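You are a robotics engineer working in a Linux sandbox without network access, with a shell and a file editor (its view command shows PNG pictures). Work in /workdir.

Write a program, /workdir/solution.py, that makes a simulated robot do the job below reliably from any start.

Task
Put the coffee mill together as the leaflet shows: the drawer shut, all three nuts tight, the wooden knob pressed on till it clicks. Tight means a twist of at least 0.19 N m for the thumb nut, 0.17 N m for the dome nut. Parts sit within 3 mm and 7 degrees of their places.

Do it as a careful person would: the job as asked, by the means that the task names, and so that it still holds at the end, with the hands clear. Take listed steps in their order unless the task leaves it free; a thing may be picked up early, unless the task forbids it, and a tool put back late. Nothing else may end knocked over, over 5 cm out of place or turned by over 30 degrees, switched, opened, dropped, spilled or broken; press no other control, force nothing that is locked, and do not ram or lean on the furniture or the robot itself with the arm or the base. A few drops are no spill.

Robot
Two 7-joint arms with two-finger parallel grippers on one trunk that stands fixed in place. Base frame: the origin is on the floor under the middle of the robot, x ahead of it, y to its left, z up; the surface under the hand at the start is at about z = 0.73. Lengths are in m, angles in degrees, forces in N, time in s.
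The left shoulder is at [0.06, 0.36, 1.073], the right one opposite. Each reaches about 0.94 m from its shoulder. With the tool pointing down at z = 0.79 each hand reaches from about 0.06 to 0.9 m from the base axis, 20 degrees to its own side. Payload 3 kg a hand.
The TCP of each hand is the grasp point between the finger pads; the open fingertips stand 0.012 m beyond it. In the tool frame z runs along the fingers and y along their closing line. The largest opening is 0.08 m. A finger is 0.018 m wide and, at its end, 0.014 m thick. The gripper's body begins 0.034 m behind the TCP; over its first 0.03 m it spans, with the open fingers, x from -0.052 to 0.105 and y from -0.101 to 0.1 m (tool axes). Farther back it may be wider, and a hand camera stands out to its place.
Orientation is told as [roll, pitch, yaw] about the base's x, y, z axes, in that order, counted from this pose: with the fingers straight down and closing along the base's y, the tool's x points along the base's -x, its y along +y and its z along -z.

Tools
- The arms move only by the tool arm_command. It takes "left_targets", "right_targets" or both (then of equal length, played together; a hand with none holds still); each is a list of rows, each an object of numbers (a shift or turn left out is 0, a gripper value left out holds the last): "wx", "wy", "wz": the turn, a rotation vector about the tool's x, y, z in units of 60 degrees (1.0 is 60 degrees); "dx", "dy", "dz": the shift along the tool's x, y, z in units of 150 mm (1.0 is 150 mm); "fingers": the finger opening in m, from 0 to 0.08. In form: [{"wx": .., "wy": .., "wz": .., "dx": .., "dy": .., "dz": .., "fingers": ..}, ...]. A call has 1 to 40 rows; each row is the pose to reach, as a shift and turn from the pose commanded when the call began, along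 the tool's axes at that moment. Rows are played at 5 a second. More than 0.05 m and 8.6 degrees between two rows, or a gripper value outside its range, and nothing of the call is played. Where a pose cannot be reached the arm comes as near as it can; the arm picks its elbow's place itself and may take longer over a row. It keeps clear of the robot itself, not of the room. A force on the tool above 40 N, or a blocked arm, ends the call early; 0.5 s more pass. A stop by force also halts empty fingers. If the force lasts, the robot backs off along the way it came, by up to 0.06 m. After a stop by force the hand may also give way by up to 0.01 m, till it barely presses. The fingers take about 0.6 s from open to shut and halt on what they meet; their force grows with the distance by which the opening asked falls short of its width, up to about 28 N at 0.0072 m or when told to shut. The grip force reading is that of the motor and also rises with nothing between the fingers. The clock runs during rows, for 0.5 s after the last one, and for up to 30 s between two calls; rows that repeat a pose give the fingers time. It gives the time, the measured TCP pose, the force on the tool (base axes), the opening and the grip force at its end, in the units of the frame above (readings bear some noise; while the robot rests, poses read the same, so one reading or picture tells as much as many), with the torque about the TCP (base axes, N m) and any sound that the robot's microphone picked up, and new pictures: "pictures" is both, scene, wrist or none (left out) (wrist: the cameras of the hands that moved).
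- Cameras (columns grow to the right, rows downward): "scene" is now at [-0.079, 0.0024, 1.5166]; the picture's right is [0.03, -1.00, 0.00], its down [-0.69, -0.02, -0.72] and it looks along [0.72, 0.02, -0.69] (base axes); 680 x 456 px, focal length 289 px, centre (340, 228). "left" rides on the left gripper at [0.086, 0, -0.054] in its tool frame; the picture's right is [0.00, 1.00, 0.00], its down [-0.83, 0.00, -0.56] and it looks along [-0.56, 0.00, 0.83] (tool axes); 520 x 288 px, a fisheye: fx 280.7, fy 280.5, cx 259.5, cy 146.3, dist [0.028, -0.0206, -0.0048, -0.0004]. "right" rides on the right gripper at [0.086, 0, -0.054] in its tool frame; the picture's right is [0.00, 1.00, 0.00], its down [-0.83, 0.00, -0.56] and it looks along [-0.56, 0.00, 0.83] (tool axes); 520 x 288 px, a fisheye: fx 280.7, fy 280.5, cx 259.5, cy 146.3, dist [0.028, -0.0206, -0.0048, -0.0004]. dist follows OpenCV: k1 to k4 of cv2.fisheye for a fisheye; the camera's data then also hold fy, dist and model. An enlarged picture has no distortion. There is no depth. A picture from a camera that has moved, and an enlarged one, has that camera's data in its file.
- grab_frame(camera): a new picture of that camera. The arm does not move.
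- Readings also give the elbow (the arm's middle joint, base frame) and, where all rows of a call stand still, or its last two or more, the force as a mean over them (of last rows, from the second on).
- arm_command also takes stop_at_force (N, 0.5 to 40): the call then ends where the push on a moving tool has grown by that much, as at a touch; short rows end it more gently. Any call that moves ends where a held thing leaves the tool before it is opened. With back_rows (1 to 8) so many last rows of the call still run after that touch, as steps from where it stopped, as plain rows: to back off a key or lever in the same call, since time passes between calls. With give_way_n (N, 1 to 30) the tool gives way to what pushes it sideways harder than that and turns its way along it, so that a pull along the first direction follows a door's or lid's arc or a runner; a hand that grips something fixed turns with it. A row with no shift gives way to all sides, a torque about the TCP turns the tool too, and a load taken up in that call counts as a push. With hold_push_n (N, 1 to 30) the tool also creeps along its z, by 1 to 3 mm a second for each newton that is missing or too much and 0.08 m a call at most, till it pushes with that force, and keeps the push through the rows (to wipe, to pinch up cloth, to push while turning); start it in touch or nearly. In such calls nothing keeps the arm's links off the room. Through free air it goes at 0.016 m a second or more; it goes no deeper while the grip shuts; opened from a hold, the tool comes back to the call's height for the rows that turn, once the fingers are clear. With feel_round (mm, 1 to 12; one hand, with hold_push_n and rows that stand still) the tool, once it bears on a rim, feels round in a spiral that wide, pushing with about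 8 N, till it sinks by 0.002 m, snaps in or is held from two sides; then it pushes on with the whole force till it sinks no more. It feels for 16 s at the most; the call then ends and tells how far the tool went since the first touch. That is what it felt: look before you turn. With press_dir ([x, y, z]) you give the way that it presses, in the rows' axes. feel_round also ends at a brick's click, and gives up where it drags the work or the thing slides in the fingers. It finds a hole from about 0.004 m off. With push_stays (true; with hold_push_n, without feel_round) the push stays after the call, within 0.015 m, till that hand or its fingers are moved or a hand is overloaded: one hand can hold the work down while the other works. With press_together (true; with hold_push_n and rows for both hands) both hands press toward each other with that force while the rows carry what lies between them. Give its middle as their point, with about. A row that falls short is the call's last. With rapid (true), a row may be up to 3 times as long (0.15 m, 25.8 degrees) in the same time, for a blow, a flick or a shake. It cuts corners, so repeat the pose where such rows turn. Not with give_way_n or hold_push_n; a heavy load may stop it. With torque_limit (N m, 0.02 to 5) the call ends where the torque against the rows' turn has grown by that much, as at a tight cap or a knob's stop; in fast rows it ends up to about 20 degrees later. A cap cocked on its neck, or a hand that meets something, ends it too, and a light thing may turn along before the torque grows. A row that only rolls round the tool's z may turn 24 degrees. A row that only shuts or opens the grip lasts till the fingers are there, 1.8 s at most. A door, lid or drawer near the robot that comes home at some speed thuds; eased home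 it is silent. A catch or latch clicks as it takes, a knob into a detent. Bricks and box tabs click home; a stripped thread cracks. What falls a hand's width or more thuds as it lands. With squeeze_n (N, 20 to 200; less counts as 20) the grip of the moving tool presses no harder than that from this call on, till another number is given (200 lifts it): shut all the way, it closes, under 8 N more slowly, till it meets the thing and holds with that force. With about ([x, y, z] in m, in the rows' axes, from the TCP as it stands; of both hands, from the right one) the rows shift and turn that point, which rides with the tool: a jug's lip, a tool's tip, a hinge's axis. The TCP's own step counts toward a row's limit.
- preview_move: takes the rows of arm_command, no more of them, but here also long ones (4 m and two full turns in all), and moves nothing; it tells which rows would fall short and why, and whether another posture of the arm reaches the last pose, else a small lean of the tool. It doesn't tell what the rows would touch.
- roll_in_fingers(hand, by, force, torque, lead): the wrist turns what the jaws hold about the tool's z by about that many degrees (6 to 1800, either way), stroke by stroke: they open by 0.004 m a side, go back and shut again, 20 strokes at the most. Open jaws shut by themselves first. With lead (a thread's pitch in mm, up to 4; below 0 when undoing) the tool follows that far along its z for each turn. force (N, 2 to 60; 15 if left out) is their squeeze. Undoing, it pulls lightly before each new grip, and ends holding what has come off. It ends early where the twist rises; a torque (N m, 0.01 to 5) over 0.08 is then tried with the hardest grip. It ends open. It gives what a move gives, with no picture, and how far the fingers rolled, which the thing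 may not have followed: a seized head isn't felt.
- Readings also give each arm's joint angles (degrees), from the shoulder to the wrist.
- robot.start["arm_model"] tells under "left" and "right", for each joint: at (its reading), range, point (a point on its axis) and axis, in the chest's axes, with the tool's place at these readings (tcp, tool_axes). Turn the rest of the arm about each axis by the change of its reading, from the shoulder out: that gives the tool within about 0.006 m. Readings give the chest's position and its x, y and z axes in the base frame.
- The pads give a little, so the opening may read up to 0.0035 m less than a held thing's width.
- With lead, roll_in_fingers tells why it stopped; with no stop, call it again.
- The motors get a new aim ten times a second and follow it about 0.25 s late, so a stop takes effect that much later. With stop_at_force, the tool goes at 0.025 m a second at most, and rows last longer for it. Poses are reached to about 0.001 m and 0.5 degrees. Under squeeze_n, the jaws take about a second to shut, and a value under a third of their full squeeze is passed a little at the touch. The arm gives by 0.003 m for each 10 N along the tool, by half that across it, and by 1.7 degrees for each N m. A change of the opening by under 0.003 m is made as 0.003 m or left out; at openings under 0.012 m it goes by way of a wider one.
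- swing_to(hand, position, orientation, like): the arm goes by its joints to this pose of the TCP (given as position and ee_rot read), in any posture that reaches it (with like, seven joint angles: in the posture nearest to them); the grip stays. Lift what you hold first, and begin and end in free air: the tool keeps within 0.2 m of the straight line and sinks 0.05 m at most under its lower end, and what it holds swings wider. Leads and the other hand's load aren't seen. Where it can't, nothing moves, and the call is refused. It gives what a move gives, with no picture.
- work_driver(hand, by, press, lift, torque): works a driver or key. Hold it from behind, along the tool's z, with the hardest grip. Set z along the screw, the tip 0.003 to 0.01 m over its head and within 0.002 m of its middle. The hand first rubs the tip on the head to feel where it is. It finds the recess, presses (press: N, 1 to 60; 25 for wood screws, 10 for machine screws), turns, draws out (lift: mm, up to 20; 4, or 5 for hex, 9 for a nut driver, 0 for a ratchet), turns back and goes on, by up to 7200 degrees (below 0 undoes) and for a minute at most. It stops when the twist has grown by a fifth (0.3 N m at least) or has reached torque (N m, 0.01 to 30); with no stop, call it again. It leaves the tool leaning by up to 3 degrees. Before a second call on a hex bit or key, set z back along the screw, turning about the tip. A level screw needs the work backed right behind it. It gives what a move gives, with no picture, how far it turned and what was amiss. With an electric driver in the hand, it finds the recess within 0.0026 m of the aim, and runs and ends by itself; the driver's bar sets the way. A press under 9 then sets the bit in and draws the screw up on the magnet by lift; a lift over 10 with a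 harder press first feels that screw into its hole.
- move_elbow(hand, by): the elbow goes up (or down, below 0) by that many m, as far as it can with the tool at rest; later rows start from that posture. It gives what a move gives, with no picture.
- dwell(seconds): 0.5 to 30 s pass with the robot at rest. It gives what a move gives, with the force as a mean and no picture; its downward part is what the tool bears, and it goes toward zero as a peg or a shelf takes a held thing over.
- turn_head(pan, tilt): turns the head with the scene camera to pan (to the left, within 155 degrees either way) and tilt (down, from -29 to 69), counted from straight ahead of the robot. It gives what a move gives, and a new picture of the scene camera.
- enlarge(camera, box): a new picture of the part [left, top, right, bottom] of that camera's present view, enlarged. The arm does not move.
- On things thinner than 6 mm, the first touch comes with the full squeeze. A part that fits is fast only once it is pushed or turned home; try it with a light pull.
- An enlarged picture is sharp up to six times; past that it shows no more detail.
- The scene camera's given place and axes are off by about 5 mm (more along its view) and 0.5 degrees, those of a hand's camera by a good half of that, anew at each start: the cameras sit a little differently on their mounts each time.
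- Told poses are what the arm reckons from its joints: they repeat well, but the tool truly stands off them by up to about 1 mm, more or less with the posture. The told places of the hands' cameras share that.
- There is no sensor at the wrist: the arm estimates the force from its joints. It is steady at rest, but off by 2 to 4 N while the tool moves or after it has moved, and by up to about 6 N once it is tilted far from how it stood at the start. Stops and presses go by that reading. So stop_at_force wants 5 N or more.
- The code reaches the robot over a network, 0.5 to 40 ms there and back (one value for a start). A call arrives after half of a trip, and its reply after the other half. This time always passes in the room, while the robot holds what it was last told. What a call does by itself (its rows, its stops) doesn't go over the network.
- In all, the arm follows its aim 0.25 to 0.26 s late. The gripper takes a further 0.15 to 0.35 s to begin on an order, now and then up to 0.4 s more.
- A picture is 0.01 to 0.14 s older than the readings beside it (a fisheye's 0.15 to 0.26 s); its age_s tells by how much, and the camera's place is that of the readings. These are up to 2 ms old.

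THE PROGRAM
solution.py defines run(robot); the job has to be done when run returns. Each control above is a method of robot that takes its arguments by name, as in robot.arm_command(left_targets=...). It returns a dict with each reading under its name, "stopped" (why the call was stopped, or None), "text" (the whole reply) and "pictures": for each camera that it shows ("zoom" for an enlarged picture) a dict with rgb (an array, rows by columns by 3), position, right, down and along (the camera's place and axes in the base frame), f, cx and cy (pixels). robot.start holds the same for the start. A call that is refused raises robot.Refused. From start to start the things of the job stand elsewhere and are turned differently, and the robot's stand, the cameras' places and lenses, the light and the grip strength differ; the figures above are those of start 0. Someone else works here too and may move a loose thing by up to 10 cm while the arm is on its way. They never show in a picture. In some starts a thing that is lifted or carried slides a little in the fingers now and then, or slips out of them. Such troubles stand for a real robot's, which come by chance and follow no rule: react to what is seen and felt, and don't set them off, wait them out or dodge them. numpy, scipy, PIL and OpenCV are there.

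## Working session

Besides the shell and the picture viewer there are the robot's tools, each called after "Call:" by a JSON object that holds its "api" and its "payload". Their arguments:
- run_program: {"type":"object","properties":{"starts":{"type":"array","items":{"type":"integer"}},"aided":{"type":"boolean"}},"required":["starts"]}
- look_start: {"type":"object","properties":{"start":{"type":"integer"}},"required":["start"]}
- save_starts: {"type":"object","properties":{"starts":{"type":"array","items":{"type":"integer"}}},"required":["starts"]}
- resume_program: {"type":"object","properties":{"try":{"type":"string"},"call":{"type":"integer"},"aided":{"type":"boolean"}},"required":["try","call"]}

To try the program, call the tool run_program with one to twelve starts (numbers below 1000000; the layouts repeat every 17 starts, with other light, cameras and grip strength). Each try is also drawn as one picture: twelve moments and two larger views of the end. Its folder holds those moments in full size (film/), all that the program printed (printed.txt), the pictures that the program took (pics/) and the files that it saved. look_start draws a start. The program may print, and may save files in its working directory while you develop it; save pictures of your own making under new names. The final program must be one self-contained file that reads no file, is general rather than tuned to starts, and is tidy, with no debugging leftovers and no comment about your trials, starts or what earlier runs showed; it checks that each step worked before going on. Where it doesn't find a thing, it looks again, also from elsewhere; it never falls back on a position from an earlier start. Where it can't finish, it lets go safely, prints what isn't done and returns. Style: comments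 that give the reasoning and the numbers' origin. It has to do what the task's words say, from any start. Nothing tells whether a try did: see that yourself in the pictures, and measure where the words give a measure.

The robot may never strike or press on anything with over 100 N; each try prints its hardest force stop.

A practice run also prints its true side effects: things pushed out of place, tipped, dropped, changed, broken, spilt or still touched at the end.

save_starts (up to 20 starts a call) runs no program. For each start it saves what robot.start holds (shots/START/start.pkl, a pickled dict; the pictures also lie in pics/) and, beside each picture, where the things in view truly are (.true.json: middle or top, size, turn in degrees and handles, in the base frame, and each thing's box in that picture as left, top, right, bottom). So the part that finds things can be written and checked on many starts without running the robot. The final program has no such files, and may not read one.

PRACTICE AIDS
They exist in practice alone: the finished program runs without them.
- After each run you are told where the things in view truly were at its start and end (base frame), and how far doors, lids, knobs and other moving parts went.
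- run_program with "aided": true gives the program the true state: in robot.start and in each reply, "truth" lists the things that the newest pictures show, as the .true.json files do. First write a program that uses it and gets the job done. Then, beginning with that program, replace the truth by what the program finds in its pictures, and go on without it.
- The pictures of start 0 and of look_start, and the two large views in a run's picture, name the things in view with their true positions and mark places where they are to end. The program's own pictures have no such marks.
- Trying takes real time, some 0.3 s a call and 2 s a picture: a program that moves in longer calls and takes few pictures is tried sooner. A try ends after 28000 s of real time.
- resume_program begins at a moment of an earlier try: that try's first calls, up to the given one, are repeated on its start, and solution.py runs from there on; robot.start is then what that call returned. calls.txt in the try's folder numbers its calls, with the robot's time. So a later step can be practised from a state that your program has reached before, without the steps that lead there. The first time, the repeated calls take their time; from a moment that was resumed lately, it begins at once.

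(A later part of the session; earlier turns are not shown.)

View /workdir/runs/058_start132/film.png

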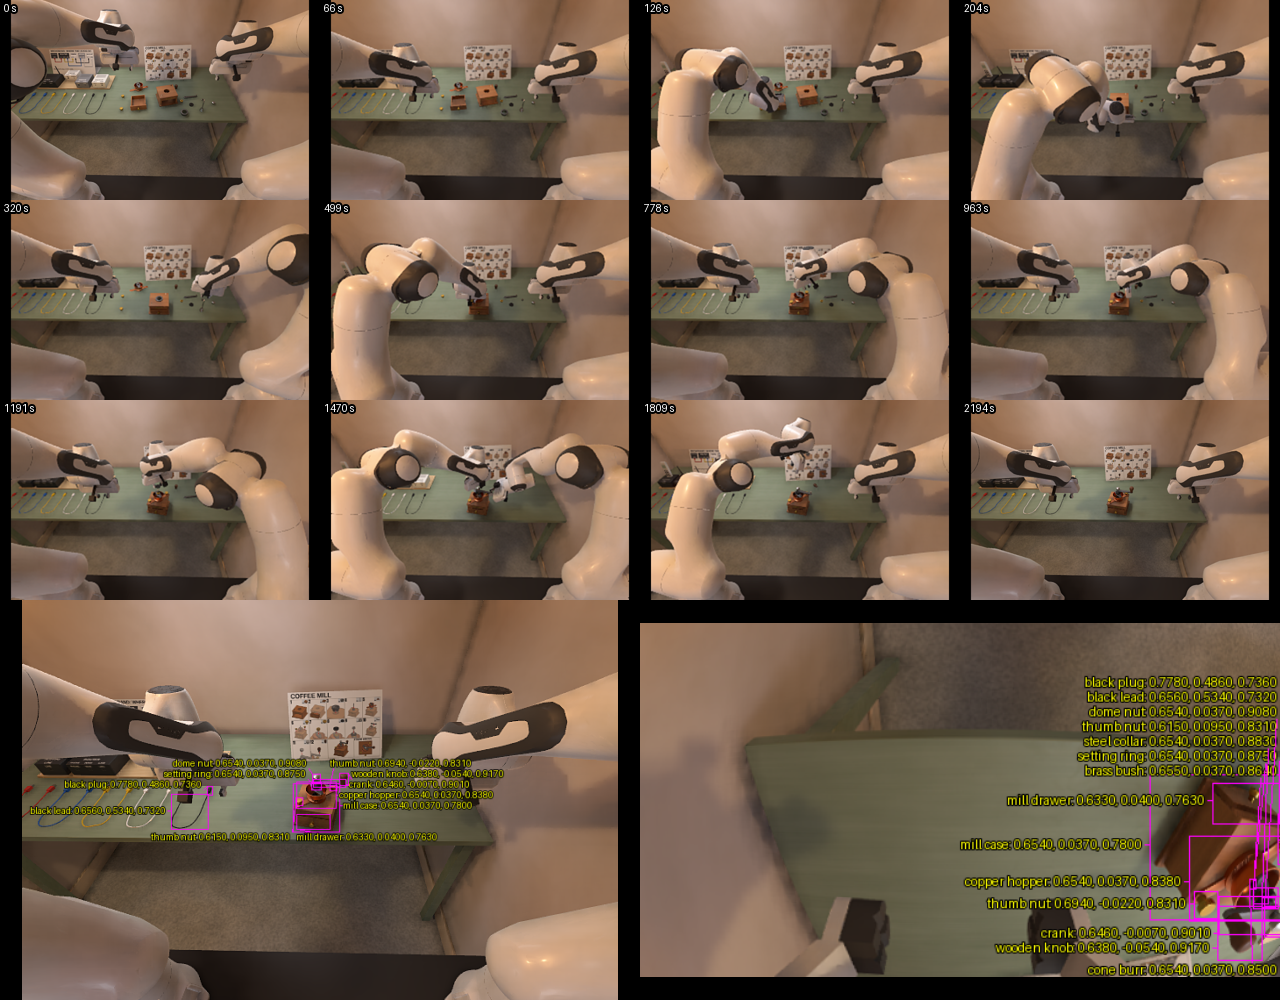

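View /workdir/runs/058_start127/film.png

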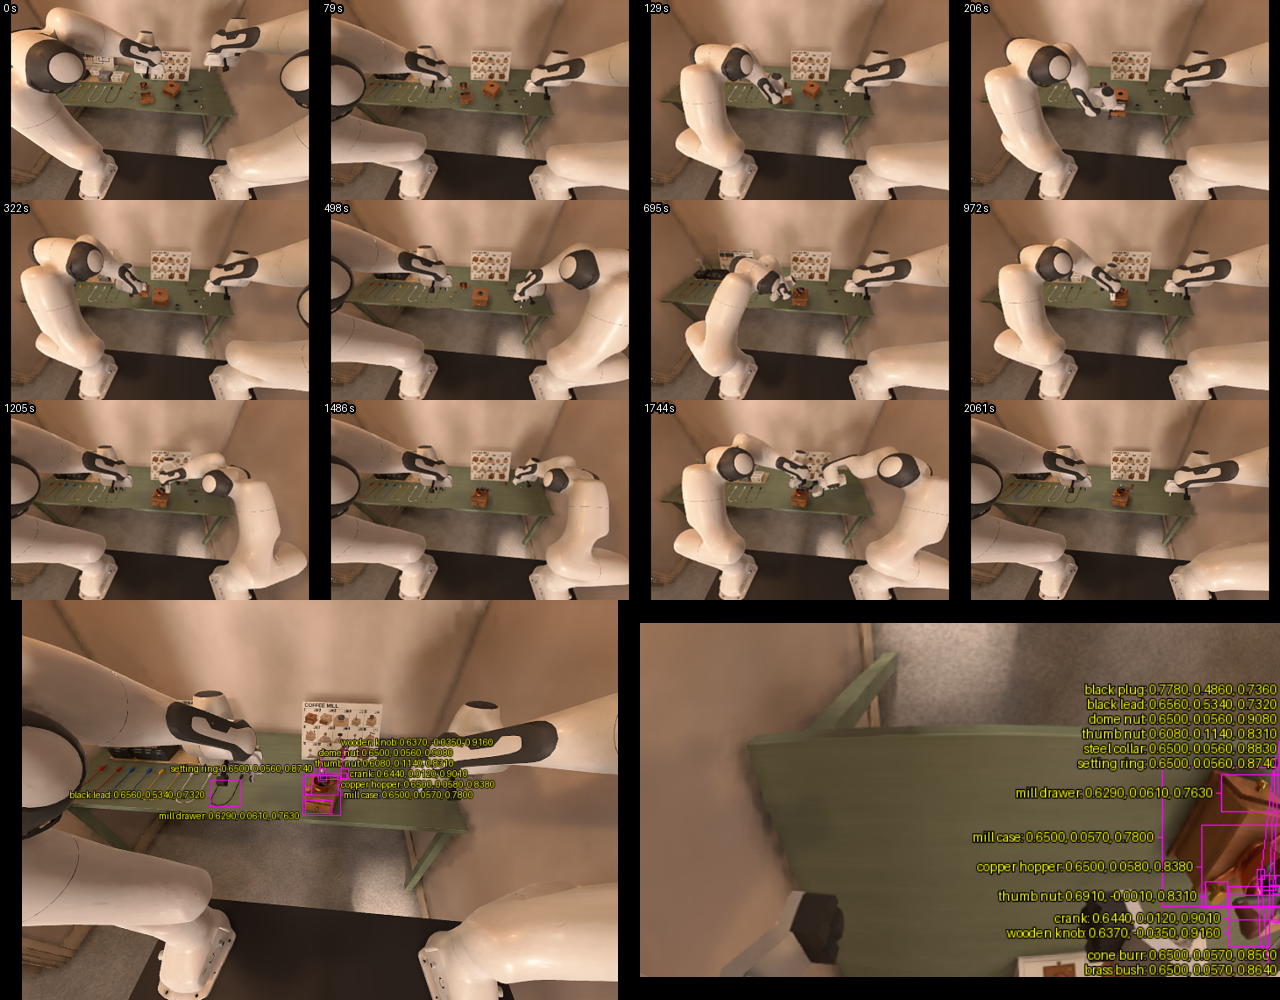

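```bash
cd /workdir; grep -n "def screw_down" -A62 src/80_mill.py; echo; grep -n "roll_in_fingers" runs/058_start125/calls.txt | tr '\n' ';' | cut -c1-2500; echo; echo; grep -n "roll_in_fingers" runs/058_start147/calls.txt | tr '\n' ';' | cut -c1-2500; echo; ls runs/058_start125/pics | wc -l; ls runs/058_start125/pics | tail -8; head -c 700 start0/pics/*scene*.true.json 2>/dev/null || head -c 700 $(ls shots/*/pics/*.true.json | head -1); echo; cat dev/x23.py; cat dev/dbg.py | head -80
```

```text
167:    def screw_down(self, hand, nut, axis, z, yaw, gauge):
168-        """Screws a nut down round the point `axis` to z mm and tightens it, with strokes that begin at this yaw.
169-
170-        The arm's own roll feels the seat, but its reading drifts by 0.15 N m and slick pads slip unfelt. So the twist
171-        is proved on the work, by `gauge()`: a reading that rises by 1 under a twist that is surely enough.
172-        """
173-        foot = np.array([*axis[:2], TABLE + z * MM])  # the table's height is known better than the camera sees the case's
174-        seat = stance(foot + nut.holds[0].point, yaw)
175-        height, felt, proved = self.run_down(hand, nut, seat), 0, False
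176-
177-        def turn_back():
178-            point = seat.p + max(0, height) * UP
179-            hand.go(stance(point, hand.aim.yaw), fingers=NUT_OPENING, rest=3)
180-            hand.go(stance(point, yaw), rest=LOOK_REST)
181-            reading = gauge()
182-            if np.isnan(reading):
183-                raise Astray(self.bench.case)
184-            return reading
185-
186-        zero = turn_back()
187-        while not proved and felt < 3 and height > -3 * MM:
188-            reply = self.link.call("roll_in_fingers", hand=hand.side, by=80, force=15, torque=TIGHT)
189-            felt = felt + 1 if "torque asked for" in (reply["stopped"] or "") else 0
190-            hand.aim, height = hand.pose, height - PITCH * 80 / 360
191-            reading = turn_back()
192-            if reading - zero <= 1 and (felt or height < -1 * MM):
193-                proved = self.wrench(hand, gauge)
194-                reading = turn_back()
195-            proved, zero = proved or reading - zero > 1, reading
196-        nut.pose = upright([*nut.pose.p[:2], foot[2]])
197-        hand.go(hand.aim.raised(30 * MM), stride=10 * MM, rest=LOOK_REST)
198-        if not proved and felt < 3:
199-            print(f"The {nut.name} was turned till the fingers slipped, but its twist could not be measured.")
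200-
201-    def search(self, part):
202-        """Looks for a part: in the mill if it was lost there, else on the table."""
203-        case, hand = self.bench.case, self.empty_hands()[0]
204-        if part.done and part.base:  # what has been fitted goes where the case goes
205-            part = case
206-        if part.goal and flat(part.pose.p - (case.pose @ part.goal).p) < 60 * MM:
207-            self.use(hand)
208-            pose = self.find_in_mill(hand, part, 60)
209-            if pose:  # one that has stuck higher up is taken again from there
210-                part.rest_on(case if (pose.p - (case.pose @ part.goal).p)[2] < 3 * MM else None, pose)
211-                part.lost = part.doubtful = False
212-                return
213-        part.lost, part.doubtful = True, False
214-        if part.pose:
215-            part.rest_on(None, upright([*part.pose.p[:2], TABLE], part.pose.yaw))
216-        self.survey(part.pose and part.pose.p)

335:335 582.9 s roll_in_fingers;339:339 594.5 s roll_in_fingers;343:343 606.2 s roll_in_fingers;347:347 618.1 s roll_in_fingers;351:351 629.5 s roll_in_fingers;355:355 641.0 s roll_in_fingers;359:359 652.9 s roll_in_fingers;363:363 665.1 s roll_in_fingers;367:367 677.0 s roll_in_fingers;371:371 699.2 s roll_in_fingers;375:375 712.1 s roll_in_fingers;379:379 733.0 s roll_in_fingers;398:398 764.6 s roll_in_fingers;417:417 796.9 s roll_in_fingers;436:436 828.7 s roll_in_fingers;519:519 991.9 s roll_in_fingers;523:523 1003.2 s roll_in_fingers;527:527 1014.8 s roll_in_fingers;531:531 1026.7 s roll_in_fingers;535:535 1038.0 s roll_in_fingers;539:539 1049.8 s roll_in_fingers;543:543 1061.4 s roll_in_fingers;547:547 1073.5 s roll_in_fingers;551:551 1095.1 s roll_in_fingers;555:555 1117.7 s roll_in_fingers;559:559 1138.4 s roll_in_fingers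;563:563 1161.3 s roll_in_fingers;567:567 1174.5 s roll_in_fingers;586:586 1214.0 s roll_in_fingers;605:605 1254.2 s roll_in_fingers;624:624 1284.6 s roll_in_fingers;643:643 1315.6 s roll_in_fingers;662:662 1346.7 s roll_in_fingers;681:681 1378.3 s roll_in_fingers;700:700 1409.9 s roll_in_fingers;719:719 1441.9 s roll_in_fingers;738:738 1483.0 s roll_in_fingers;1114:1114 2033.6 s roll_in_fingers;1117:1117 2044.7 s roll_in_fingers;1120:1120 2055.7 s roll_in_fingers;1123:1123 2066.9 s roll_in_fingers;1126:1126 2077.5 s roll_in_fingers;1129:1129 2088.6 s roll_in_fingers;1132:1132 2099.3 s roll_in_fingers;1135:1135 2110.3 s roll_in_fingers;1138:1138 2121.2 s roll_in_fingers;1141:1141 2132.5 s roll_in_fingers;1144:1144 2152.6 s roll_in_fingers;1147:1147 2164.8 s roll_in_fingers;1150:1150 2192.8 s roll_in_fingers;


333:333 579.1 s roll_in_fingers;337:337 590.8 s roll_in_fingers;341:341 602.9 s roll_in_fingers;345:345 614.5 s roll_in_fingers;349:349 626.2 s roll_in_fingers;353:353 638.2 s roll_in_fingers;357:357 649.9 s roll_in_fingers;361:361 661.8 s roll_in_fingers;365:365 673.7 s roll_in_fingers;369:369 685.6 s roll_in_fingers;373:373 697.3 s roll_in_fingers;377:377 715.3 s roll_in_fingers;462:462 883.7 s roll_in_fingers;466:466 895.3 s roll_in_fingers;470:470 906.8 s roll_in_fingers;474:474 918.6 s roll_in_fingers;478:478 930.1 s roll_in_fingers;482:482 941.9 s roll_in_fingers;486:486 953.7 s roll_in_fingers;490:490 965.4 s roll_in_fingers;494:494 977.2 s roll_in_fingers;498:498 989.0 s roll_in_fingers;502:502 1011.8 s roll_in_fingers;506:506 1031.5 s roll_in_fingers;797:797 1472.2 s roll_in_fingers;800:800 1483.0 s roll_in_fingers;803:803 1494.1 s roll_in_fingers;806:806 1505.0 s roll_in_fingers;809:809 1515.8 s roll_in_fingers;812:812 1526.9 s roll_in_fingers;815:815 1538.1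 s roll_in_fingers;818:818 1549.0 s roll_in_fingers;821:821 1560.2 s roll_in_fingers;824:824 1571.2 s roll_in_fingers;827:827 1582.1 s roll_in_fingers;830:830 1593.2 s roll_in_fingers;833:833 1604.3 s roll_in_fingers;844:844 1628.4 s roll_in_fingers;855:855 1661.9 s roll_in_fingers;866:866 1693.2 s roll_in_fingers;

754
987_zoom.json
987_zoom.png
990_zoom.json
990_zoom.png
992_zoom.json
992_zoom.png
999_zoom.json
999_zoom.png
{"time_s": 0.0, "things": [{"name": "mill case", "centre": [0.783, -0.041, 0.78], "size": [0.148, 0.148, 0.101], "yaw": -117.0, "tilt": 0, "foot_top_z": [0.73, 0.831], "box": [108, 70, 215, 191]}, {"name": "mill drawer", "centre": [0.632, 0.194, 0.753], "size": [0.118, 0.14, 0.046], "yaw": -83.0, "tilt": 0, "foot_top_z": [0.73, 0.776], "box": [254, -6, 347, 93]}, {"name": "ring burr", "centre": [0.616, -0.068, 0.742], "size": [0.054, 0.054, 0.024], "yaw": -84.0, "tilt": 0, "foot_top_z": [0.73, 0.754], "box": [112, 17, 149, 55]}, {"name": "cone burr", "centre": [0.604, -0.199, 0.787], "size": [0.03, 0.03, 0.114], "yaw": -89.0, "tilt": 0, "foot_top_z": [0.73, 0.844], "box": [30, 27, 79, 60]}, 
def run(robot):
    KEEP[0]=0
    import glob
    run=[r for r in ('048_start21','048_start30','048_start24','048_start20') if abs(float([l for l in open(f'/workdir/runs/{r}/printed.txt') if l.startswith('== state 5')][0].split()[6])-robot.start['clock'])<0.6 and np.linalg.norm(pickle.load(open(f'/workdir/runs/{r}/state_5.pkl','rb'))['hands'][1][1][0]-robot.start['right_position'])<0.003][0]
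    J=load_state(robot,Job,f'/workdir/runs/{run}/state_5.pkl'); B=J.bench
    _play(J,6,6); c0=B.case.pose
    J.use(J.right); J.find_spindle(J.right)
    print('RESULT',run,'hopper',np.round(B.hopper.place.p*1000,2),'case moved',np.round((B.case.pose.p-c0.p)*1000,2),B.case.pose.yaw-c0.yaw); tshort('mill case','copper hopper')

# ---- development helpers (not part of the final program)
import pickle, os, time
SHAPES={'mill case':CASE,'mill drawer':DRAWER,'ring burr':RING_BURR,'cone burr':CONE_BURR,'copper hopper':HOPPER,'brass bush':BUSH,'setting ring':SETTING_RING,'steel collar':COLLAR,'crank':CRANK,'thumb nut':THUMB_NUT,'dome nut':DOME_NUT,'wooden knob':KNOB}
def true_pose(t):
    sh=SHAPES[t['name']]; P=upright([0,0,0],t['yaw']+90); m=P.at(sh.middle)
    return upright([t['centre'][0]-m[0],t['centre'][1]-m[1],t['foot_top_z'][0]],t['yaw']+90)
def truth(link,name,k=0):
    L=[t for t in link.readings.get('truth',[]) if t['name']==name]
    return L[k] if len(L)>k else None
def tsay(link,*names):
    for t in link.readings.get('truth',[]):
        if t['name'] in names: print('   T',t['name'],t['centre'],'yaw',t['yaw']+90,'tilt',t['tilt'],t['foot_top_z'])
def ps(p): return f"({p.p[0]*1000:.2f},{p.p[1]*1000:.2f},{p.p[2]*1000:.2f} r{np.round(Rotation.from_matrix(p.R).as_euler('xyz',degrees=True),2).tolist()})"
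def say(h,tag='',goal=None):
    r=h.link.readings
    e='' if goal is None else f" err {np.round((h.pose.p-goal.p)*1000,2).tolist()} {np.round(turn_vector(h.pose.R@goal.R.T),2).tolist()}"
    print(f"{tag} {h.side[0]} t{r['clock']:.0f} {ps(h.pose)}{e} F{h.read('contact_force')} T{h.read('ft_torque')} gap {h.gap} {h.read('grasp_force')}", (r['stopped'] or '')[:130])
def extra(h):
    t=h.link.readings['text'].split('\n')
    print('   |',' | '.join(x for x in t if not x.startswith(('left','right','chest','head','clock','truth')))[:600])
_n=[0]
def draw(v,items,tag=''):
    im=(255*(v.rgb/255.)**0.7).astype(np.uint8).copy()
    for sh,po in items:
        _,px,n=v.outline(sh,po)
        for p in px: cv2.circle(im,tuple(np.round(p*16).astype(int)),14,(0,255,255),-1,cv2.LINE_AA,4)
    _n[0]+=1
    cv2.imwrite(f'v{_n[0]:03d}_{tag}.jpg',im[::-1,::-1,::-1])
def shot(link,cam,box=None,tag=''):
    r=link.call('enlarge',camera=cam,box=box)['pictures']['zoom'] if box else link.robot.grab_frame(camera=cam)['pictures'][cam]
    _n[0]+=1; im=(255*(r['rgb']/255.)**0.7).astype(np.uint8)
    cv2.imwrite(f'v{_n[0]:03d}_{tag}.jpg',im[:,:,::-1] if cam=='scene' else im[::-1,::-1,::-1])
NAMES={id(v):k.split()[-1] if k.split()[-1] not in('burr','nut','ring') else k.split()[0] for k,v in SHAPES.items()}
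TRUE={'case':'mill case','drawer':'mill drawer','hopper':'copper hopper'}
_fit=fit_shape; VERB=[1]; KEEP=[1]; LAST=[]
def fit_shape(views,shape,pose,spread,reach,mount_spread=(0,)*6):
    f=_fit(views,shape,pose,spread,reach,mount_spread); LAST.append((f,views[-1],shape)); del LAST[:-5]
    if VERB[0] and not isinstance(views[0],Plan) and not (shape is SQUARE and abs(wrap(pose.yaw,10))<1e-6):
        nm=NAMES.get(id(shape),'?')
        d=(f.pose.p-pose.p)*1000
        print(f"  fit[{_n[0]+1}] {nm} {ps(f.pose)} d{np.round(d,2).tolist()} sup{np.round(f.support,2).tolist()}"+(f" mount {ps(f.mount)}" if any(mount_spread) else ''))
        if KEEP[0]: pickle.dump((nm,pk(f.pose),pk(f.mount),[(v.rgb,pk(v.camera),v.f,v.centre,[(NAMES.get(id(a)),pk(b)) for a,b in v.screens]) for v in views]),open(f'f{_n[0]+1:03d}_{nm}.pkl','wb'))
        v=views[-1]; c=v.camera; v.camera=c@f.mount; draw(v,[(shape,f.pose)],nm); v.camera=c
    return f
_go=Hand.go
def go(self,*a,**k):
    r=_go(self,*a,**k)
    if not r or 'hold_push_n' in k: say(self,'  STOP')
    return r
Hand.go=go
def from_truth(job):
    seen={}
    for p in job.bench.parts:
        nm=TRUE.get(p.name,p.name); k=seen.get(nm,0); seen[nm]=k+1
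        t=truth(job.link,nm,k)
        if t: p.pose=true_pose(t); p.lost=False
def pk(p): return None if p is None else (p.p,p.R)
def upk(t): return None if t is None else Pose(*t)
def save_state(job,tag):
    P=job.bench.parts
    st=dict(parts=[(pk(p.place),p.held,p.base is not None,p.done) for p in P],more=[(p.lost,pk(p.goal)) for p in P],hands=[(pk(h.eye),pk(h.aim),P.index(h.part) if h.part else None,pk(h.held),h.lens,pk(h.told_eye),h.grip and (P.index(h.part) if h.part else None,pk(h.grip.pose))) for h in job.hands],calls=CALLS[0],site=pk(job.bench.site))
    pickle.dump(st,open(f'state_{tag}.pkl','wb')); print('== state',tag,'call',CALLS[0],'t',job.link.readings['clock'],f'cpu {time.process_time():.0f}')
CALLS=[0]; _call=Link.call
def call(self,name,**k):
    CALLS[0]+=1; return _call(self,name,**k)
Link.call=call
def load_state(robot,cls,path):
    st=pickle.load(open(path,'rb')); CALLS[0]=st['calls']
    robot.start=dict(robot.start); pics={}
    for s,h in zip(('left','right'),st['hands']): pics[s]=h[4]
    robot.start['pictures']=pics
    job=cls(robot)
    for p,(a,b,c,d) in zip(job.bench.parts,st['parts']): p.place,p.held,p.base,p.done=upk(a),b,job.bench.case if c else None,d
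    job.bench.site=upk(st['site'])
    for k,p in enumerate(job.bench.parts):
        p.lost,p.goal=(st['more'][k][0],upk(st['more'][k][1])) if 'more' in st else (p.place is None,p.place if p.base else None)
    for h,(e,a,l,s,_,te,g) in zip(job.hands,st['hands']):
        h.told_eye,h.eye,h.aim,h.held=upk(te),upk(e),upk(a),upk(s); h.part=None if l is None else job.bench.parts[l]
        if h.part: h.grip=Grip(h,h.part.holds[0],upk(g[1]) if isinstance(g,tuple) else h.held.inverse())
```

```bash
cd /workdir; sed -n 1,16p src/80_mill.py; sed -n 118,166p src/80_mill.py; sed -n 715,775p runs/058_start125/calls.txt | tr '\n' ';'; echo; sed -n 1,125p src/50_hand.py
```

```text
# ------------------------------------------------------------ work on the mill
# Heights are in mm over the case's foot, as measured on the parts and on the finished mill.

CASE_TOP, RING_SEAT, RING_TOP, CONE_SEAT, HOPPER_SEAT, NUT_SEAT, STUD_TIP = 85, 69, 93, 63, 85, 90, 101
BRIDGE_TOP, BUSH_SEAT, SETTING_SEAT, COLLAR_SEAT, CRANK_SEAT, DOME_SEAT = 132, 127, 140, 148, 158.5, 166
SHOULDER, SQUARE_TOP, SPINDLE_TIP = 159, 166.3, 177  # of the spindle
DRAWER_SEAT = (-65, 0, 10)
NUT_OPENING = 31 * MM  # the nuts are 24 mm across
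PITCH = 1 * MM
TIGHT = 0.23  # N m: a fifth more than the task asks
PROOF = 0.3  # N m on the crank, whose reading scatters by 0.05


def hanging(home):
        poses = [hand.aim @ upright([0, 0, 0], -angle) for angle in np.linspace(0, 90, 5)]
        rows = hand.rows(poses[:1], 0.0) + hand.rows(poses[1:]) + hand.rows(poses[-1:], NUT_OPENING) + hand.rows(poses[-2::-1])
        if self.link.call("arm_command", **{hand.side + "_targets": rows * count})["stopped"]:
            hand.aim = hand.pose
            raise Trouble("the hand was stopped while it turned a nut")

    def run_down(self, hand, nut, seat):
        """Runs a nut down its thread till it is close over its seat. Gives the height that is left.

        seat: the hand's pose on the seated nut, at the yaw at which strokes begin.
        """
        hold = nut.holds[0]
        foot = upright(seat.p - hold.point)
        height = nut.pose.p[2] - foot.p[2]
        self.bench.travel(hand, seat.raised(height + 20 * MM), fingers=NUT_OPENING)
        for _ in range(14):
            hand.go(seat.raised(height), stride=5 * MM, rest=LOOK_REST, fingers=NUT_OPENING)
            fit = best_fit([self.sight(hand, nut)], nut.shape, [foot], np.outer(np.arange(-1, 10, 0.5) * MM, UP),
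                           (0.2, 0.2, 2, 0, 0, 0), 1)
            if fit.sure:  # it lies 5 mm high till its thread takes; after that the strokes tell the most
                seen = max(0, fit.pose.p[2] - foot.p[2])
                height = min(seen, height) if max(seen, height) < 3.5 * MM else seen
            nut.pose = foot.raised(height)
            hand.set_fingers(0.0, 1)
            if abs(hand.gap - hold.width) > 4 * MM:
                raise Astray(nut)
            # The camera tells the nut's height to 1 mm. Plain strokes on a seated nut would turn the whole mill.
            count = min(4, int(4 * (height - 1.7 * MM) / PITCH))
            if count < 1:
                return height
            hand.go(hand.aim.raised(-1 * MM))  # a push of 3 N makes the thread take
            self.strokes(hand, count)
            height -= count * PITCH / 4
        raise Trouble(f"the {nut.name} does not take its thread")

    def wrench(self, hand, gauge):
        """Turns a nut on with the hardest grip till the gauge has risen by 1. Tells whether it did.

        Past its seat a nut takes 0.02 N m a degree, so the steps begin small. They grow, as slick pads creep in slow ones.
        """
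        hand.set_fingers(0.0, 6)
        start, zero = hand.aim, gauge()
        for angle in np.cumsum([4, 6, 9, 13, 18]):
            hand.go(start @ upright([0, 0, 0], -angle), rest=LOOK_REST)
            risen = gauge() - zero
            if not risen <= 1:
                break
        return risen > 1

715 1427.4 s enlarge;716 1430.0 s arm_command;717 1432.0 s arm_command;718 1432.0 s enlarge;719 1441.9 s roll_in_fingers;720 1443.2 s arm_command;721 1445.5 s arm_command;722 1445.6 s enlarge;723 1448.3 s arm_command;724 1448.3 s enlarge;725 1450.5 s arm_command;726 1450.6 s enlarge;727 1452.7 s arm_command;728 1452.8 s enlarge;729 1455.0 s arm_command;730 1455.0 s enlarge;731 1457.2 s arm_command;732 1457.2 s enlarge;733 1459.4 s arm_command;734 1459.4 s enlarge;735 1461.7 s arm_command;736 1463.6 s arm_command;737 1463.6 s enlarge;738 1483.0 s roll_in_fingers;739 1484.3 s arm_command;740 1486.4 s arm_command;741 1486.4 s enlarge;742 1489.1 s arm_command;743 1489.2 s enlarge;744 1491.3 s arm_command;745 1491.3 s enlarge;746 1493.5 s arm_command;747 1493.5 s enlarge;748 1495.6 s arm_command;749 1495.7 s enlarge;750 1497.8 s arm_command;751 1497.8 s enlarge;752 1500.0 s arm_command;753 1500.0 s enlarge;754 1502.0 s arm_command;755 1504.0 s arm_command;756 1504.0 s enlarge;757 1506.6 s arm_command;758 1506.6 s enlarge;759 1507.7 s arm_command;760 1508.6 s move_elbow;761 1516.5 s arm_command;762 1516.5 s enlarge;763 1516.6 s enlarge;764 1518.9 s arm_command;765 1518.9 s enlarge;766 1519.0 s enlarge;767 1526.9 s arm_command;768 1527.0 s enlarge;769 1529.7 s arm_command;770 1529.7 s enlarge;771 1533.0 s arm_command;772 1533.0 s enlarge;773 1534.2 s arm_command;774 1535.1 s arm_command;775 1536.0 s arm_command;


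# ------------------------------------------------------------------ the hands
# A hand's frame is the tool's turned upside down: at the TCP, x away from the
# camera, y along the closing line, z up the fingers. Upright, it is the base's frame yawed.

TO_TOOL = np.array([-1.0, 1.0, -1.0])
# From shoulder to wrist (see arm_model): how far the arm moves finely, how far it moves freely, and its length.
STRETCH, FULL_STRETCH, ARM = 0.695, 0.712, 0.719
WIDE = 0.08  # the jaws' largest opening


class Trouble(Exception):
    """Something did not go as planned."""


class Astray(Trouble):
    """A part may not be where it was believed to be, and has to be looked for."""

    def __init__(self, part, why="was not where it should be"):
        super().__init__(f"the {part.name} {why}")
        self.part = part


def lattice(x0, x1, y0, y1, z0, z1, step=14):
    """Points in a box (mm), near enough to each other that no part fits between them."""
    spans = (x0, x1), (y0, y1), (z0, z1)
    return grid(*(np.linspace(a, b, int(np.ceil(abs(b - a) / step)) + 1) for a, b in spans)) * MM


# The palm, the box on its front, the camera, the wrist and its bulge, as the other hand's camera sees them.
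HAND_BODY = np.vstack([lattice(-20, 20, -101, 101, 34, 34), lattice(-26, 26, -101, 101, 62, 114, 26),
                       lattice(28, 52, -20, 20, 44, 84, 20), lattice(-108, -70, -14, 14, 42, 84, 21),
                       lattice(-48, 48, -48, 48, 110, 210, 32), lattice(-33, 33, -92, -70, 115, 155, 22)])


def hand_points(gap):
    half = gap / 2 / MM
    fingers = [lattice(-10, 10, side * half, side * (half + thick), low, high)
               for side in (1, -1) for thick, low, high in ((14, -12, 8), (26, 20, 34))]
    return np.vstack([HAND_BODY, *fingers])


class Link:
    """The robot, with its latest readings and what it has heard."""

    def __init__(self, robot):
        self.robot, self.readings, self.sounds = robot, robot.start, ""

    def call(self, name, **arguments):
        try:
            reply = getattr(self.robot, name)(**arguments)
        except self.robot.Refused as refusal:
            raise Trouble(f"the robot refused a call ({refusal})") from None
        if "clock" in reply:
            self.readings = reply
        self.sounds += str(reply.get("heard") or "")
        return reply


def stance(point, yaw, lean=0.0):
    """A hand's pose; lean tips the fingers forward, away from the camera."""
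    return Pose(point, yawed(yaw) @ turn([0, -lean, 0]))


class Hand:
    def __init__(self, link, side):
        self.link, self.side = link, side
        self.outward = 1 if side == "left" else -1
        self.shoulder = np.array([0.06, 0.36 * self.outward, 1.073])
        picture = link.robot.start["pictures"][side]
        self.lens = picture
        self.eye = self.told_eye = self.pose.inverse() @ told_camera(picture)
        self.aim = self.pose  # the pose last commanded, from which rows are counted
        self.part = self.grip = self.held = None  # what it holds, how, and that part's pose in the hand's frame
        self.balked = []  # poses that it was sent to and did not get to

    def read(self, name):
        return self.link.readings[f"{self.side}_{name}"]

    @property
    def pose(self):
        return Pose(self.read("position"), Rotation.from_euler("xyz", self.read("ee_rot"), degrees=True).as_matrix())

    @property
    def gap(self):
        return self.read("finger_gap")

    @property
    def load(self):
        return self.pose @ self.held

    def bearing(self, pose, above=0.0):
        """The hand's pose that has its load at this pose, or so many mm above it."""
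        return (pose @ self.held.inverse()).raised(above * MM)

    def unwound(self, yaw):
        """The yaw within the full turn whose middle is that of the last joint, 70 degrees inward."""
        middle = -70 * self.outward
        return middle + wrap(yaw - middle)

    def split(self, pose):
        """An orientation as a yaw followed by a tilt."""
        tilt = unit(np.cross(UP, pose.R[:, 2])) * pose.tilt
        return self.unwound(heading((turn(-tilt) @ pose.R)[:, 0])), tilt

    def wrist(self, pose, bend=0.0):
        """The middle of the wrist: 207 mm up the tool, and 88 mm off it toward the forearm (see arm_model).

        bend: how high over the shoulder the forearm's line passes; 0 with the arm stretched.
        """
        way = pose.local(self.shoulder + bend * UP) * [1, 1, 0]
        return pose.at(0.207 * UP + 0.088 * unit(way))

    def bends_to(self, pose, spare):
        """Whether the wrist takes a pose with the elbow up, with 11 degrees and so many more to spare.

        Where it does not, the arm swings its elbow aside, and there is a wall at the table's right end, at y = -0.6.
        """
        span = self.wrist(pose) - self.shoulder
        ahead, length = unit(span * [1, 1, 0]), min(np.linalg.norm(span), ARM)
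        # Forearm (0.393 m) and upper arm (0.327 m) make a triangle with the span; the elbow's crook adds 12 degrees.
        dip = np.arccos((0.393 ** 2 - 0.327 ** 2 + length ** 2) / (2 * 0.393 * length)) - np.arcsin(span[2] / length)
        dip, down = np.degrees(dip) + 12, np.degrees(np.arctan2(pose.R[2, 2], -pose.R[:, 2] @ ahead))
        slope = np.radians(min(dip, down - 20))
```

```bash
cd /workdir; cat > dev/x25.py <<'EOF'
import numpy as np
def run(robot):
    def step(tag, angle=0.0, fingers=None, rest=5):
        row = {"wz": angle / 60}
        if fingers is not None: row["fingers"] = fingers
        r = robot.arm_command(right_targets=[row] * rest, pictures="wrist")
        T = [(t["name"], t["yaw"], t["centre"]) for t in r.get("truth", []) if t["name"] in ("thumb nut", "mill case")]
        near = [t for t in T if t[0] == "mill case" or np.hypot(*(np.array(t[2][:2]) - r["right_position"][:2])) < 0.02]
        print(f"{tag:14s} yaw {r['right_ee_rot'][2]:7.2f} Tz {r['right_ft_torque'][2]:7.3f} gap {r['right_finger_gap']} grip {r['right_grasp_force']}", [(n[:5], y) for n, y, _ in near], r["stopped"] or "")
    step("as left")
    for k in range(2):
        step("shut", fingers=0.0, rest=8)
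        for a in (2, 4, 8, 8):
            step(f"on {a}", a)
        step("open", fingers=0.031, rest=8)
        step("back", -22)
    for k in range(2):
        step("shut", fingers=0.0, rest=8)
        for a in (1, 1, 2, 2, 4, 4, 6):
            step(f"undo {a}", -a)
        step("open", fingers=0.031, rest=8)
        step("back", 20)
    for k in range(2):
        step("shut", fingers=0.0, rest=8)
        for a in (4, 4, 4, 4, 4, 4, 4, 4):
            step(f"on {a}", a)
        step("open", fingers=0.031, rest=8)
        step("back", -16); step("back", -16)
EOF
cp dev/x25.py solution.py
```

```text
(no output)
```

Call:
{"api": "resume_program", "payload": {"try": "058_start125", "call": 756, "aided": true}}

```text
start 125: the program ran to its end; ended at 1606 s after 59 calls; force stops 0; side effects: none; picture: runs/059_start125/film.png
truly, at the start (base frame, m): mill case middle [0.765, -0.021, 0.78], turned -109.0 degrees; mill drawer middle [0.655, 0.171, 0.753], turned -73.0 degrees; ring burr middle [0.638, -0.182, 0.742], turned -108.0 degrees; cone burr middle [0.607, -0.283, 0.787], turned -123.0 degrees; copper hopper middle [0.882, 0.217, 0.753], turned -80.0 degrees; brass bush middle [0.623, -0.059, 0.736], turned -59.0 degrees; setting ring middle [0.734, -0.316, 0.734], turned -90.0 degrees; steel collar middle [0.69, -0.33, 0.735], turned -119.0 degrees; crank middle [0.818, -0.215, 0.743], turned -91.0 degrees; thumb nut middle [0.674, 0.346, 0.741], turned -87.0 degrees; thumb nut middle [0.783, 0.164, 0.741], turned -91.0 degrees; dome nut middle [0.821, -0.304, 0.741], turned -79.0 degrees; wooden knob middle [0.759, -0.243, 0.75], turned -78.0 degrees
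truly, at the end (base frame, m): mill case middle [0.629, 0.091, 0.78], turned -94.0 degrees; mill drawer middle [0.608, 0.092, 0.763], turned -94.0 degrees; ring burr middle [0.629, 0.09, 0.811], turned -113.0 degrees; cone burr middle [0.629, 0.09, 0.85], turned -120.0 degrees; copper hopper middle [0.629, 0.091, 0.838], turned 131.0 degrees; brass bush middle [0.623, -0.059, 0.736], turned -59.0 degrees; setting ring middle [0.734, -0.316, 0.734], turned -90.0 degrees; steel collar middle [0.69, -0.33, 0.735], turned -119.0 degrees; crank middle [0.818, -0.215, 0.743], turned -91.0 degrees; thumb nut middle [0.582, 0.144, 0.831], turned -77.0 degrees; thumb nut middle [0.675, 0.037, 0.831], turned 80.0 degrees; dome nut middle [0.821, -0.304, 0.741], turned -79.0 degrees; wooden knob middle [0.759, -0.243, 0.75], turned -78.0 degrees; black lead middle [0.656, 0.534, 0.732]; leaflet middle [1.062, -0.127, 0.863], turned -102.0 degrees; black plug middle [0.778, 0.486, 0.736], turned -90.0 degrees
b', 83.0)] 
open           yaw -163.30 Tz  -0.170 gap 0.0307 grip 0.1 [('mill ', -93.0), ('thumb', 83.0)] 
back           yaw  176.90 Tz  -0.100 gap 0.0307 grip 0.0 [('mill ', -93.0), ('thumb', 83.0)] 
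shut           yaw  176.90 Tz  -0.140 gap 0.0238 grip 32.2 [('mill ', -94.0), ('thumb', 82.0)] 
on 4           yaw  173.20 Tz   0.020 gap 0.0238 grip 31.5 [('mill ', -94.0), ('thumb', 82.0)] 
on 4           yaw  169.20 Tz   0.100 gap 0.0238 grip 31.8 [('mill ', -94.0), ('thumb', 82.0)] 
on 4           yaw  165.10 Tz   0.060 gap 0.0238 grip 31.7 [('mill ', -94.0), ('thumb', 81.0)] 
on 4           yaw  161.30 Tz   0.040 gap 0.0238 grip 31.8 [('mill ', -94.0), ('thumb', 81.0)] 
on 4           yaw  157.00 Tz   0.240 gap 0.0238 grip 31.9 [('mill ', -94.0), ('thumb', 81.0)] 
on 4           yaw  152.90 Tz   0.120 gap 0.0238 grip 32.0 [('mill ', -94.0), ('thumb', 81.0)] 
on 4           yaw  149.10 Tz   0.050 gap 0.0238 grip 32.1 [('mill ', -94.0), ('thumb', 81.0)] 
on 4           yaw  145.30 Tz   0.050 gap 0.0238 grip 32.2 [('mill ', -94.0), ('thumb', 81.0)] 
open           yaw  144.80 Tz  -0.210 gap 0.0307 grip 0.2 [('mill ', -94.0), ('thumb', 81.0)] 
back           yaw  160.90 Tz  -0.060 gap 0.0307 grip 0.1 [('mill ', -94.0), ('thumb', 81.0)] 
back           yaw  176.80 Tz  -0.020 gap 0.0307 grip 0.0 [('mill ', -94.0), ('thumb', 81.0)] 
shut           yaw  176.80 Tz  -0.030 gap 0.0238 grip 31.7 [('mill ', -94.0), ('thumb', 81.0)] 
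on 4           yaw  173.00 Tz   0.130 gap 0.0238 grip 32.3 [('mill ', -94.0), ('thumb', 80.0)] 
on 4           yaw  169.10 Tz   0.250 gap 0.0238 grip 32.1 [('mill ', -94.0), ('thumb', 80.0)] 
on 4           yaw  165.00 Tz   0.090 gap 0.0238 grip 32.2 [('mill ', -94.0), ('thumb', 80.0)] 
on 4           yaw  161.30 Tz   0.070 gap 0.0238 grip 31.8 [('mill ', -94.0), ('thumb', 80.0)] 
on 4           yaw  157.20 Tz   0.170 gap 0.0238 grip 31.9 [('mill ', -94.0), ('thumb', 80.0)] 
on 4           yaw  153.40 Tz   0.180 gap 0.0238 grip 31.7 [('mill ', -94.0), ('thumb', 80.0)] 
on 4           yaw  148.90 Tz   0.120 gap 0.0238 grip 32.2 [('mill ', -94.0), ('thumb', 80.0)] 
on 4           yaw  145.10 Tz   0.050 gap 0.0238 grip 32.0 [('mill ', -94.0), ('thumb', 80.0)] 
open           yaw  145.10 Tz  -0.120 gap 0.0307 grip 0.1 [('mill ', -94.0), ('thumb', 80.0)] 
back           yaw  160.80 Tz   0.000 gap 0.0307 grip 0.1 [('mill ', -94.0), ('thumb', 80.0)] 
back           yaw  176.90 Tz   0.030 gap 0.0307 grip 0.1 [('mill ', -94.0), ('thumb', 80.0)]
```

```bash
cd /workdir; cp final_057.py solution.py; cmp solution.py runs/058_start125/solution.py && echo "final file restored"; cat $(ls -d runs/059* | tail -1)/printed.txt
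```

```text
final file restored
as left        yaw  176.80 Tz  -0.060 gap 0.0307 grip 0.1 [('mill ', -95.0), ('thumb', 78.0)] 
shut           yaw  176.80 Tz  -0.130 gap 0.0238 grip 31.7 [('mill ', -95.0), ('thumb', 78.0)] 
on 2           yaw  175.00 Tz   0.060 gap 0.0238 grip 31.9 [('mill ', -95.0), ('thumb', 78.0)] 
on 4           yaw  171.20 Tz   0.150 gap 0.0238 grip 31.7 [('mill ', -95.0), ('thumb', 78.0)] 
on 8           yaw  162.80 Tz   0.120 gap 0.0238 grip 31.8 [('mill ', -95.0), ('thumb', 78.0)] 
on 8           yaw  155.20 Tz   0.280 gap 0.0238 grip 31.7 [('mill ', -95.0), ('thumb', 78.0)] 
open           yaw  154.70 Tz   0.060 gap 0.0307 grip 0.0 [('mill ', -95.0), ('thumb', 78.0)] 
back           yaw  176.80 Tz   0.050 gap 0.0307 grip 0.0 [('mill ', -95.0), ('thumb', 78.0)] 
shut           yaw  176.80 Tz   0.070 gap 0.0238 grip 32.1 [('mill ', -95.0), ('thumb', 78.0)] 
on 2           yaw  175.10 Tz   0.160 gap 0.0238 grip 32.0 [('mill ', -95.0), ('thumb', 78.0)] 
on 4           yaw  171.10 Tz   0.060 gap 0.0238 grip 31.7 [('mill ', -95.0), ('thumb', 77.0)] 
on 8           yaw  163.20 Tz   0.040 gap 0.0238 grip 32.0 [('mill ', -95.0), ('thumb', 77.0)] 
on 8           yaw  155.10 Tz   0.260 gap 0.0238 grip 32.2 [('mill ', -95.0), ('thumb', 77.0)] 
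open           yaw  155.10 Tz   0.100 gap 0.0307 grip 0.1 [('mill ', -95.0), ('thumb', 77.0)] 
back           yaw  176.90 Tz  -0.080 gap 0.0307 grip 0.0 [('mill ', -95.0), ('thumb', 77.0)] 
shut           yaw  176.80 Tz  -0.180 gap 0.0238 grip 31.7 [('mill ', -95.0), ('thumb', 77.0)] 
undo 1         yaw  177.70 Tz  -0.210 gap 0.0238 grip 32.3 [('mill ', -95.0), ('thumb', 78.0)] 
undo 1         yaw  178.50 Tz  -0.140 gap 0.0238 grip 31.9 [('mill ', -95.0), ('thumb', 78.0)] 
undo 2         yaw -179.60 Tz  -0.280 gap 0.0238 grip 32.6 [('mill ', -95.0), ('thumb', 78.0)] 
undo 2         yaw -177.50 Tz  -0.410 gap 0.0235 grip 32.1 [('mill ', -95.0), ('thumb', 79.0)] 
undo 4         yaw -173.50 Tz  -0.080 gap 0.0238 grip 31.8 [('mill ', -95.0), ('thumb', 79.0)] 
undo 4         yaw -169.10 Tz  -0.290 gap 0.0238 grip 31.9 [('mill ', -95.0), ('thumb', 79.0)] 
undo 6         yaw -163.90 Tz  -0.390 gap 0.0238 grip 32.0 [('mill ', -92.0), ('thumb', 82.0)] 
open           yaw -163.40 Tz  -0.130 gap 0.0307 grip 0.2 [('mill ', -92.0), ('thumb', 82.0)] 
back           yaw  176.80 Tz   0.040 gap 0.0307 grip 0.0 [('mill ', -92.0), ('thumb', 82.0)] 
shut           yaw  176.80 Tz   0.100 gap 0.0238 grip 32.0 [('mill ', -93.0), ('thumb', 81.0)] 
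undo 1         yaw  177.70 Tz  -0.100 gap 0.0238 grip 32.6 [('mill ', -93.0), ('thumb', 81.0)] 
undo 1         yaw  178.60 Tz  -0.140 gap 0.0238 grip 31.6 [('mill ', -93.0), ('thumb', 81.0)] 
undo 2         yaw -179.40 Tz  -0.240 gap 0.0238 grip 32.6 [('mill ', -93.0), ('thumb', 81.0)] 
undo 2         yaw -177.40 Tz  -0.160 gap 0.0238 grip 31.9 [('mill ', -93.0), ('thumb', 82.0)] 
undo 4         yaw -173.50 Tz  -0.230 gap 0.0238 grip 32.0 [('mill ', -93.0), ('thumb', 82.0)] 
undo 4         yaw -169.70 Tz  -0.310 gap 0.0238 grip 31.9 [('mill ', -93.0), ('thumb', 82.0)] 
undo 6         yaw -163.20 Tz  -0.240 gap 0.0238 grip 31.8 [('mill ', -93.0), ('thumb', 83.0)] 
open           yaw -163.30 Tz  -0.170 gap 0.0307 grip 0.1 [('mill ', -93.0), ('thumb', 83.0)] 
back           yaw  176.90 Tz  -0.100 gap 0.0307 grip 0.0 [('mill ', -93.0), ('thumb', 83.0)] 
shut           yaw  176.90 Tz  -0.140 gap 0.0238 grip 32.2 [('mill ', -94.0), ('thumb', 82.0)] 
on 4           yaw  173.20 Tz   0.020 gap 0.0238 grip 31.5 [('mill ', -94.0), ('thumb', 82.0)] 
on 4           yaw  169.20 Tz   0.100 gap 0.0238 grip 31.8 [('mill ', -94.0), ('thumb', 82.0)] 
on 4           yaw  165.10 Tz   0.060 gap 0.0238 grip 31.7 [('mill ', -94.0), ('thumb', 81.0)] 
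on 4           yaw  161.30 Tz   0.040 gap 0.0238 grip 31.8 [('mill ', -94.0), ('thumb', 81.0)] 
on 4           yaw  157.00 Tz   0.240 gap 0.0238 grip 31.9 [('mill ', -94.0), ('thumb', 81.0)] 
on 4           yaw  152.90 Tz   0.120 gap 0.0238 grip 32.0 [('mill ', -94.0), ('thumb', 81.0)] 
on 4           yaw  149.10 Tz   0.050 gap 0.0238 grip 32.1 [('mill ', -94.0), ('thumb', 81.0)] 
on 4           yaw  145.30 Tz   0.050 gap 0.0238 grip 32.2 [('mill ', -94.0), ('thumb', 81.0)] 
open           yaw  144.80 Tz  -0.210 gap 0.0307 grip 0.2 [('mill ', -94.0), ('thumb', 81.0)] 
back           yaw  160.90 Tz  -0.060 gap 0.0307 grip 0.1 [('mill ', -94.0), ('thumb', 81.0)] 
back           yaw  176.80 Tz  -0.020 gap 0.0307 grip 0.0 [('mill ', -94.0), ('thumb', 81.0)] 
shut           yaw  176.80 Tz  -0.030 gap 0.0238 grip 31.7 [('mill ', -94.0), ('thumb', 81.0)] 
on 4           yaw  173.00 Tz   0.130 gap 0.0238 grip 32.3 [('mill ', -94.0), ('thumb', 80.0)] 
on 4           yaw  169.10 Tz   0.250 gap 0.0238 grip 32.1 [('mill ', -94.0), ('thumb', 80.0)] 
on 4           yaw  165.00 Tz   0.090 gap 0.0238 grip 32.2 [('mill ', -94.0), ('thumb', 80.0)] 
on 4           yaw  161.30 Tz   0.070 gap 0.0238 grip 31.8 [('mill ', -94.0), ('thumb', 80.0)] 
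on 4           yaw  157.20 Tz   0.170 gap 0.0238 grip 31.9 [('mill ', -94.0), ('thumb', 80.0)] 
on 4           yaw  153.40 Tz   0.180 gap 0.0238 grip 31.7 [('mill ', -94.0), ('thumb', 80.0)] 
on 4           yaw  148.90 Tz   0.120 gap 0.0238 grip 32.2 [('mill ', -94.0), ('thumb', 80.0)] 
on 4           yaw  145.10 Tz   0.050 gap 0.0238 grip 32.0 [('mill ', -94.0), ('thumb', 80.0)] 
open           yaw  145.10 Tz  -0.120 gap 0.0307 grip 0.1 [('mill ', -94.0), ('thumb', 80.0)] 
back           yaw  160.80 Tz   0.000 gap 0.0307 grip 0.1 [('mill ', -94.0), ('thumb', 80.0)] 
back           yaw  176.90 Tz   0.030 gap 0.0307 grip 0.1 [('mill ', -94.0), ('thumb', 80.0)] 
```

```bash
cd /workdir; for d in runs/057_start136 runs/058_start*; do cmp solution.py $d/solution.py || echo "DIFFERS $d"; done; python3 -m py_compile solution.py && echo compiles; grep -n -E "^(import|from) " solution.py; grep -n -E "\bopen\(|pickle|truth|imwrite|imread|/workdir" solution.py || echo "no file access, no truth"; grep -l "Trying again" runs/057_start136/printed.txt runs/058_start*/printed.txt | wc -l
```

```text
compiles
13:import cv2
14:import numpy as np
15:from scipy.spatial.transform import Rotation
no file access, no truth
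7
```

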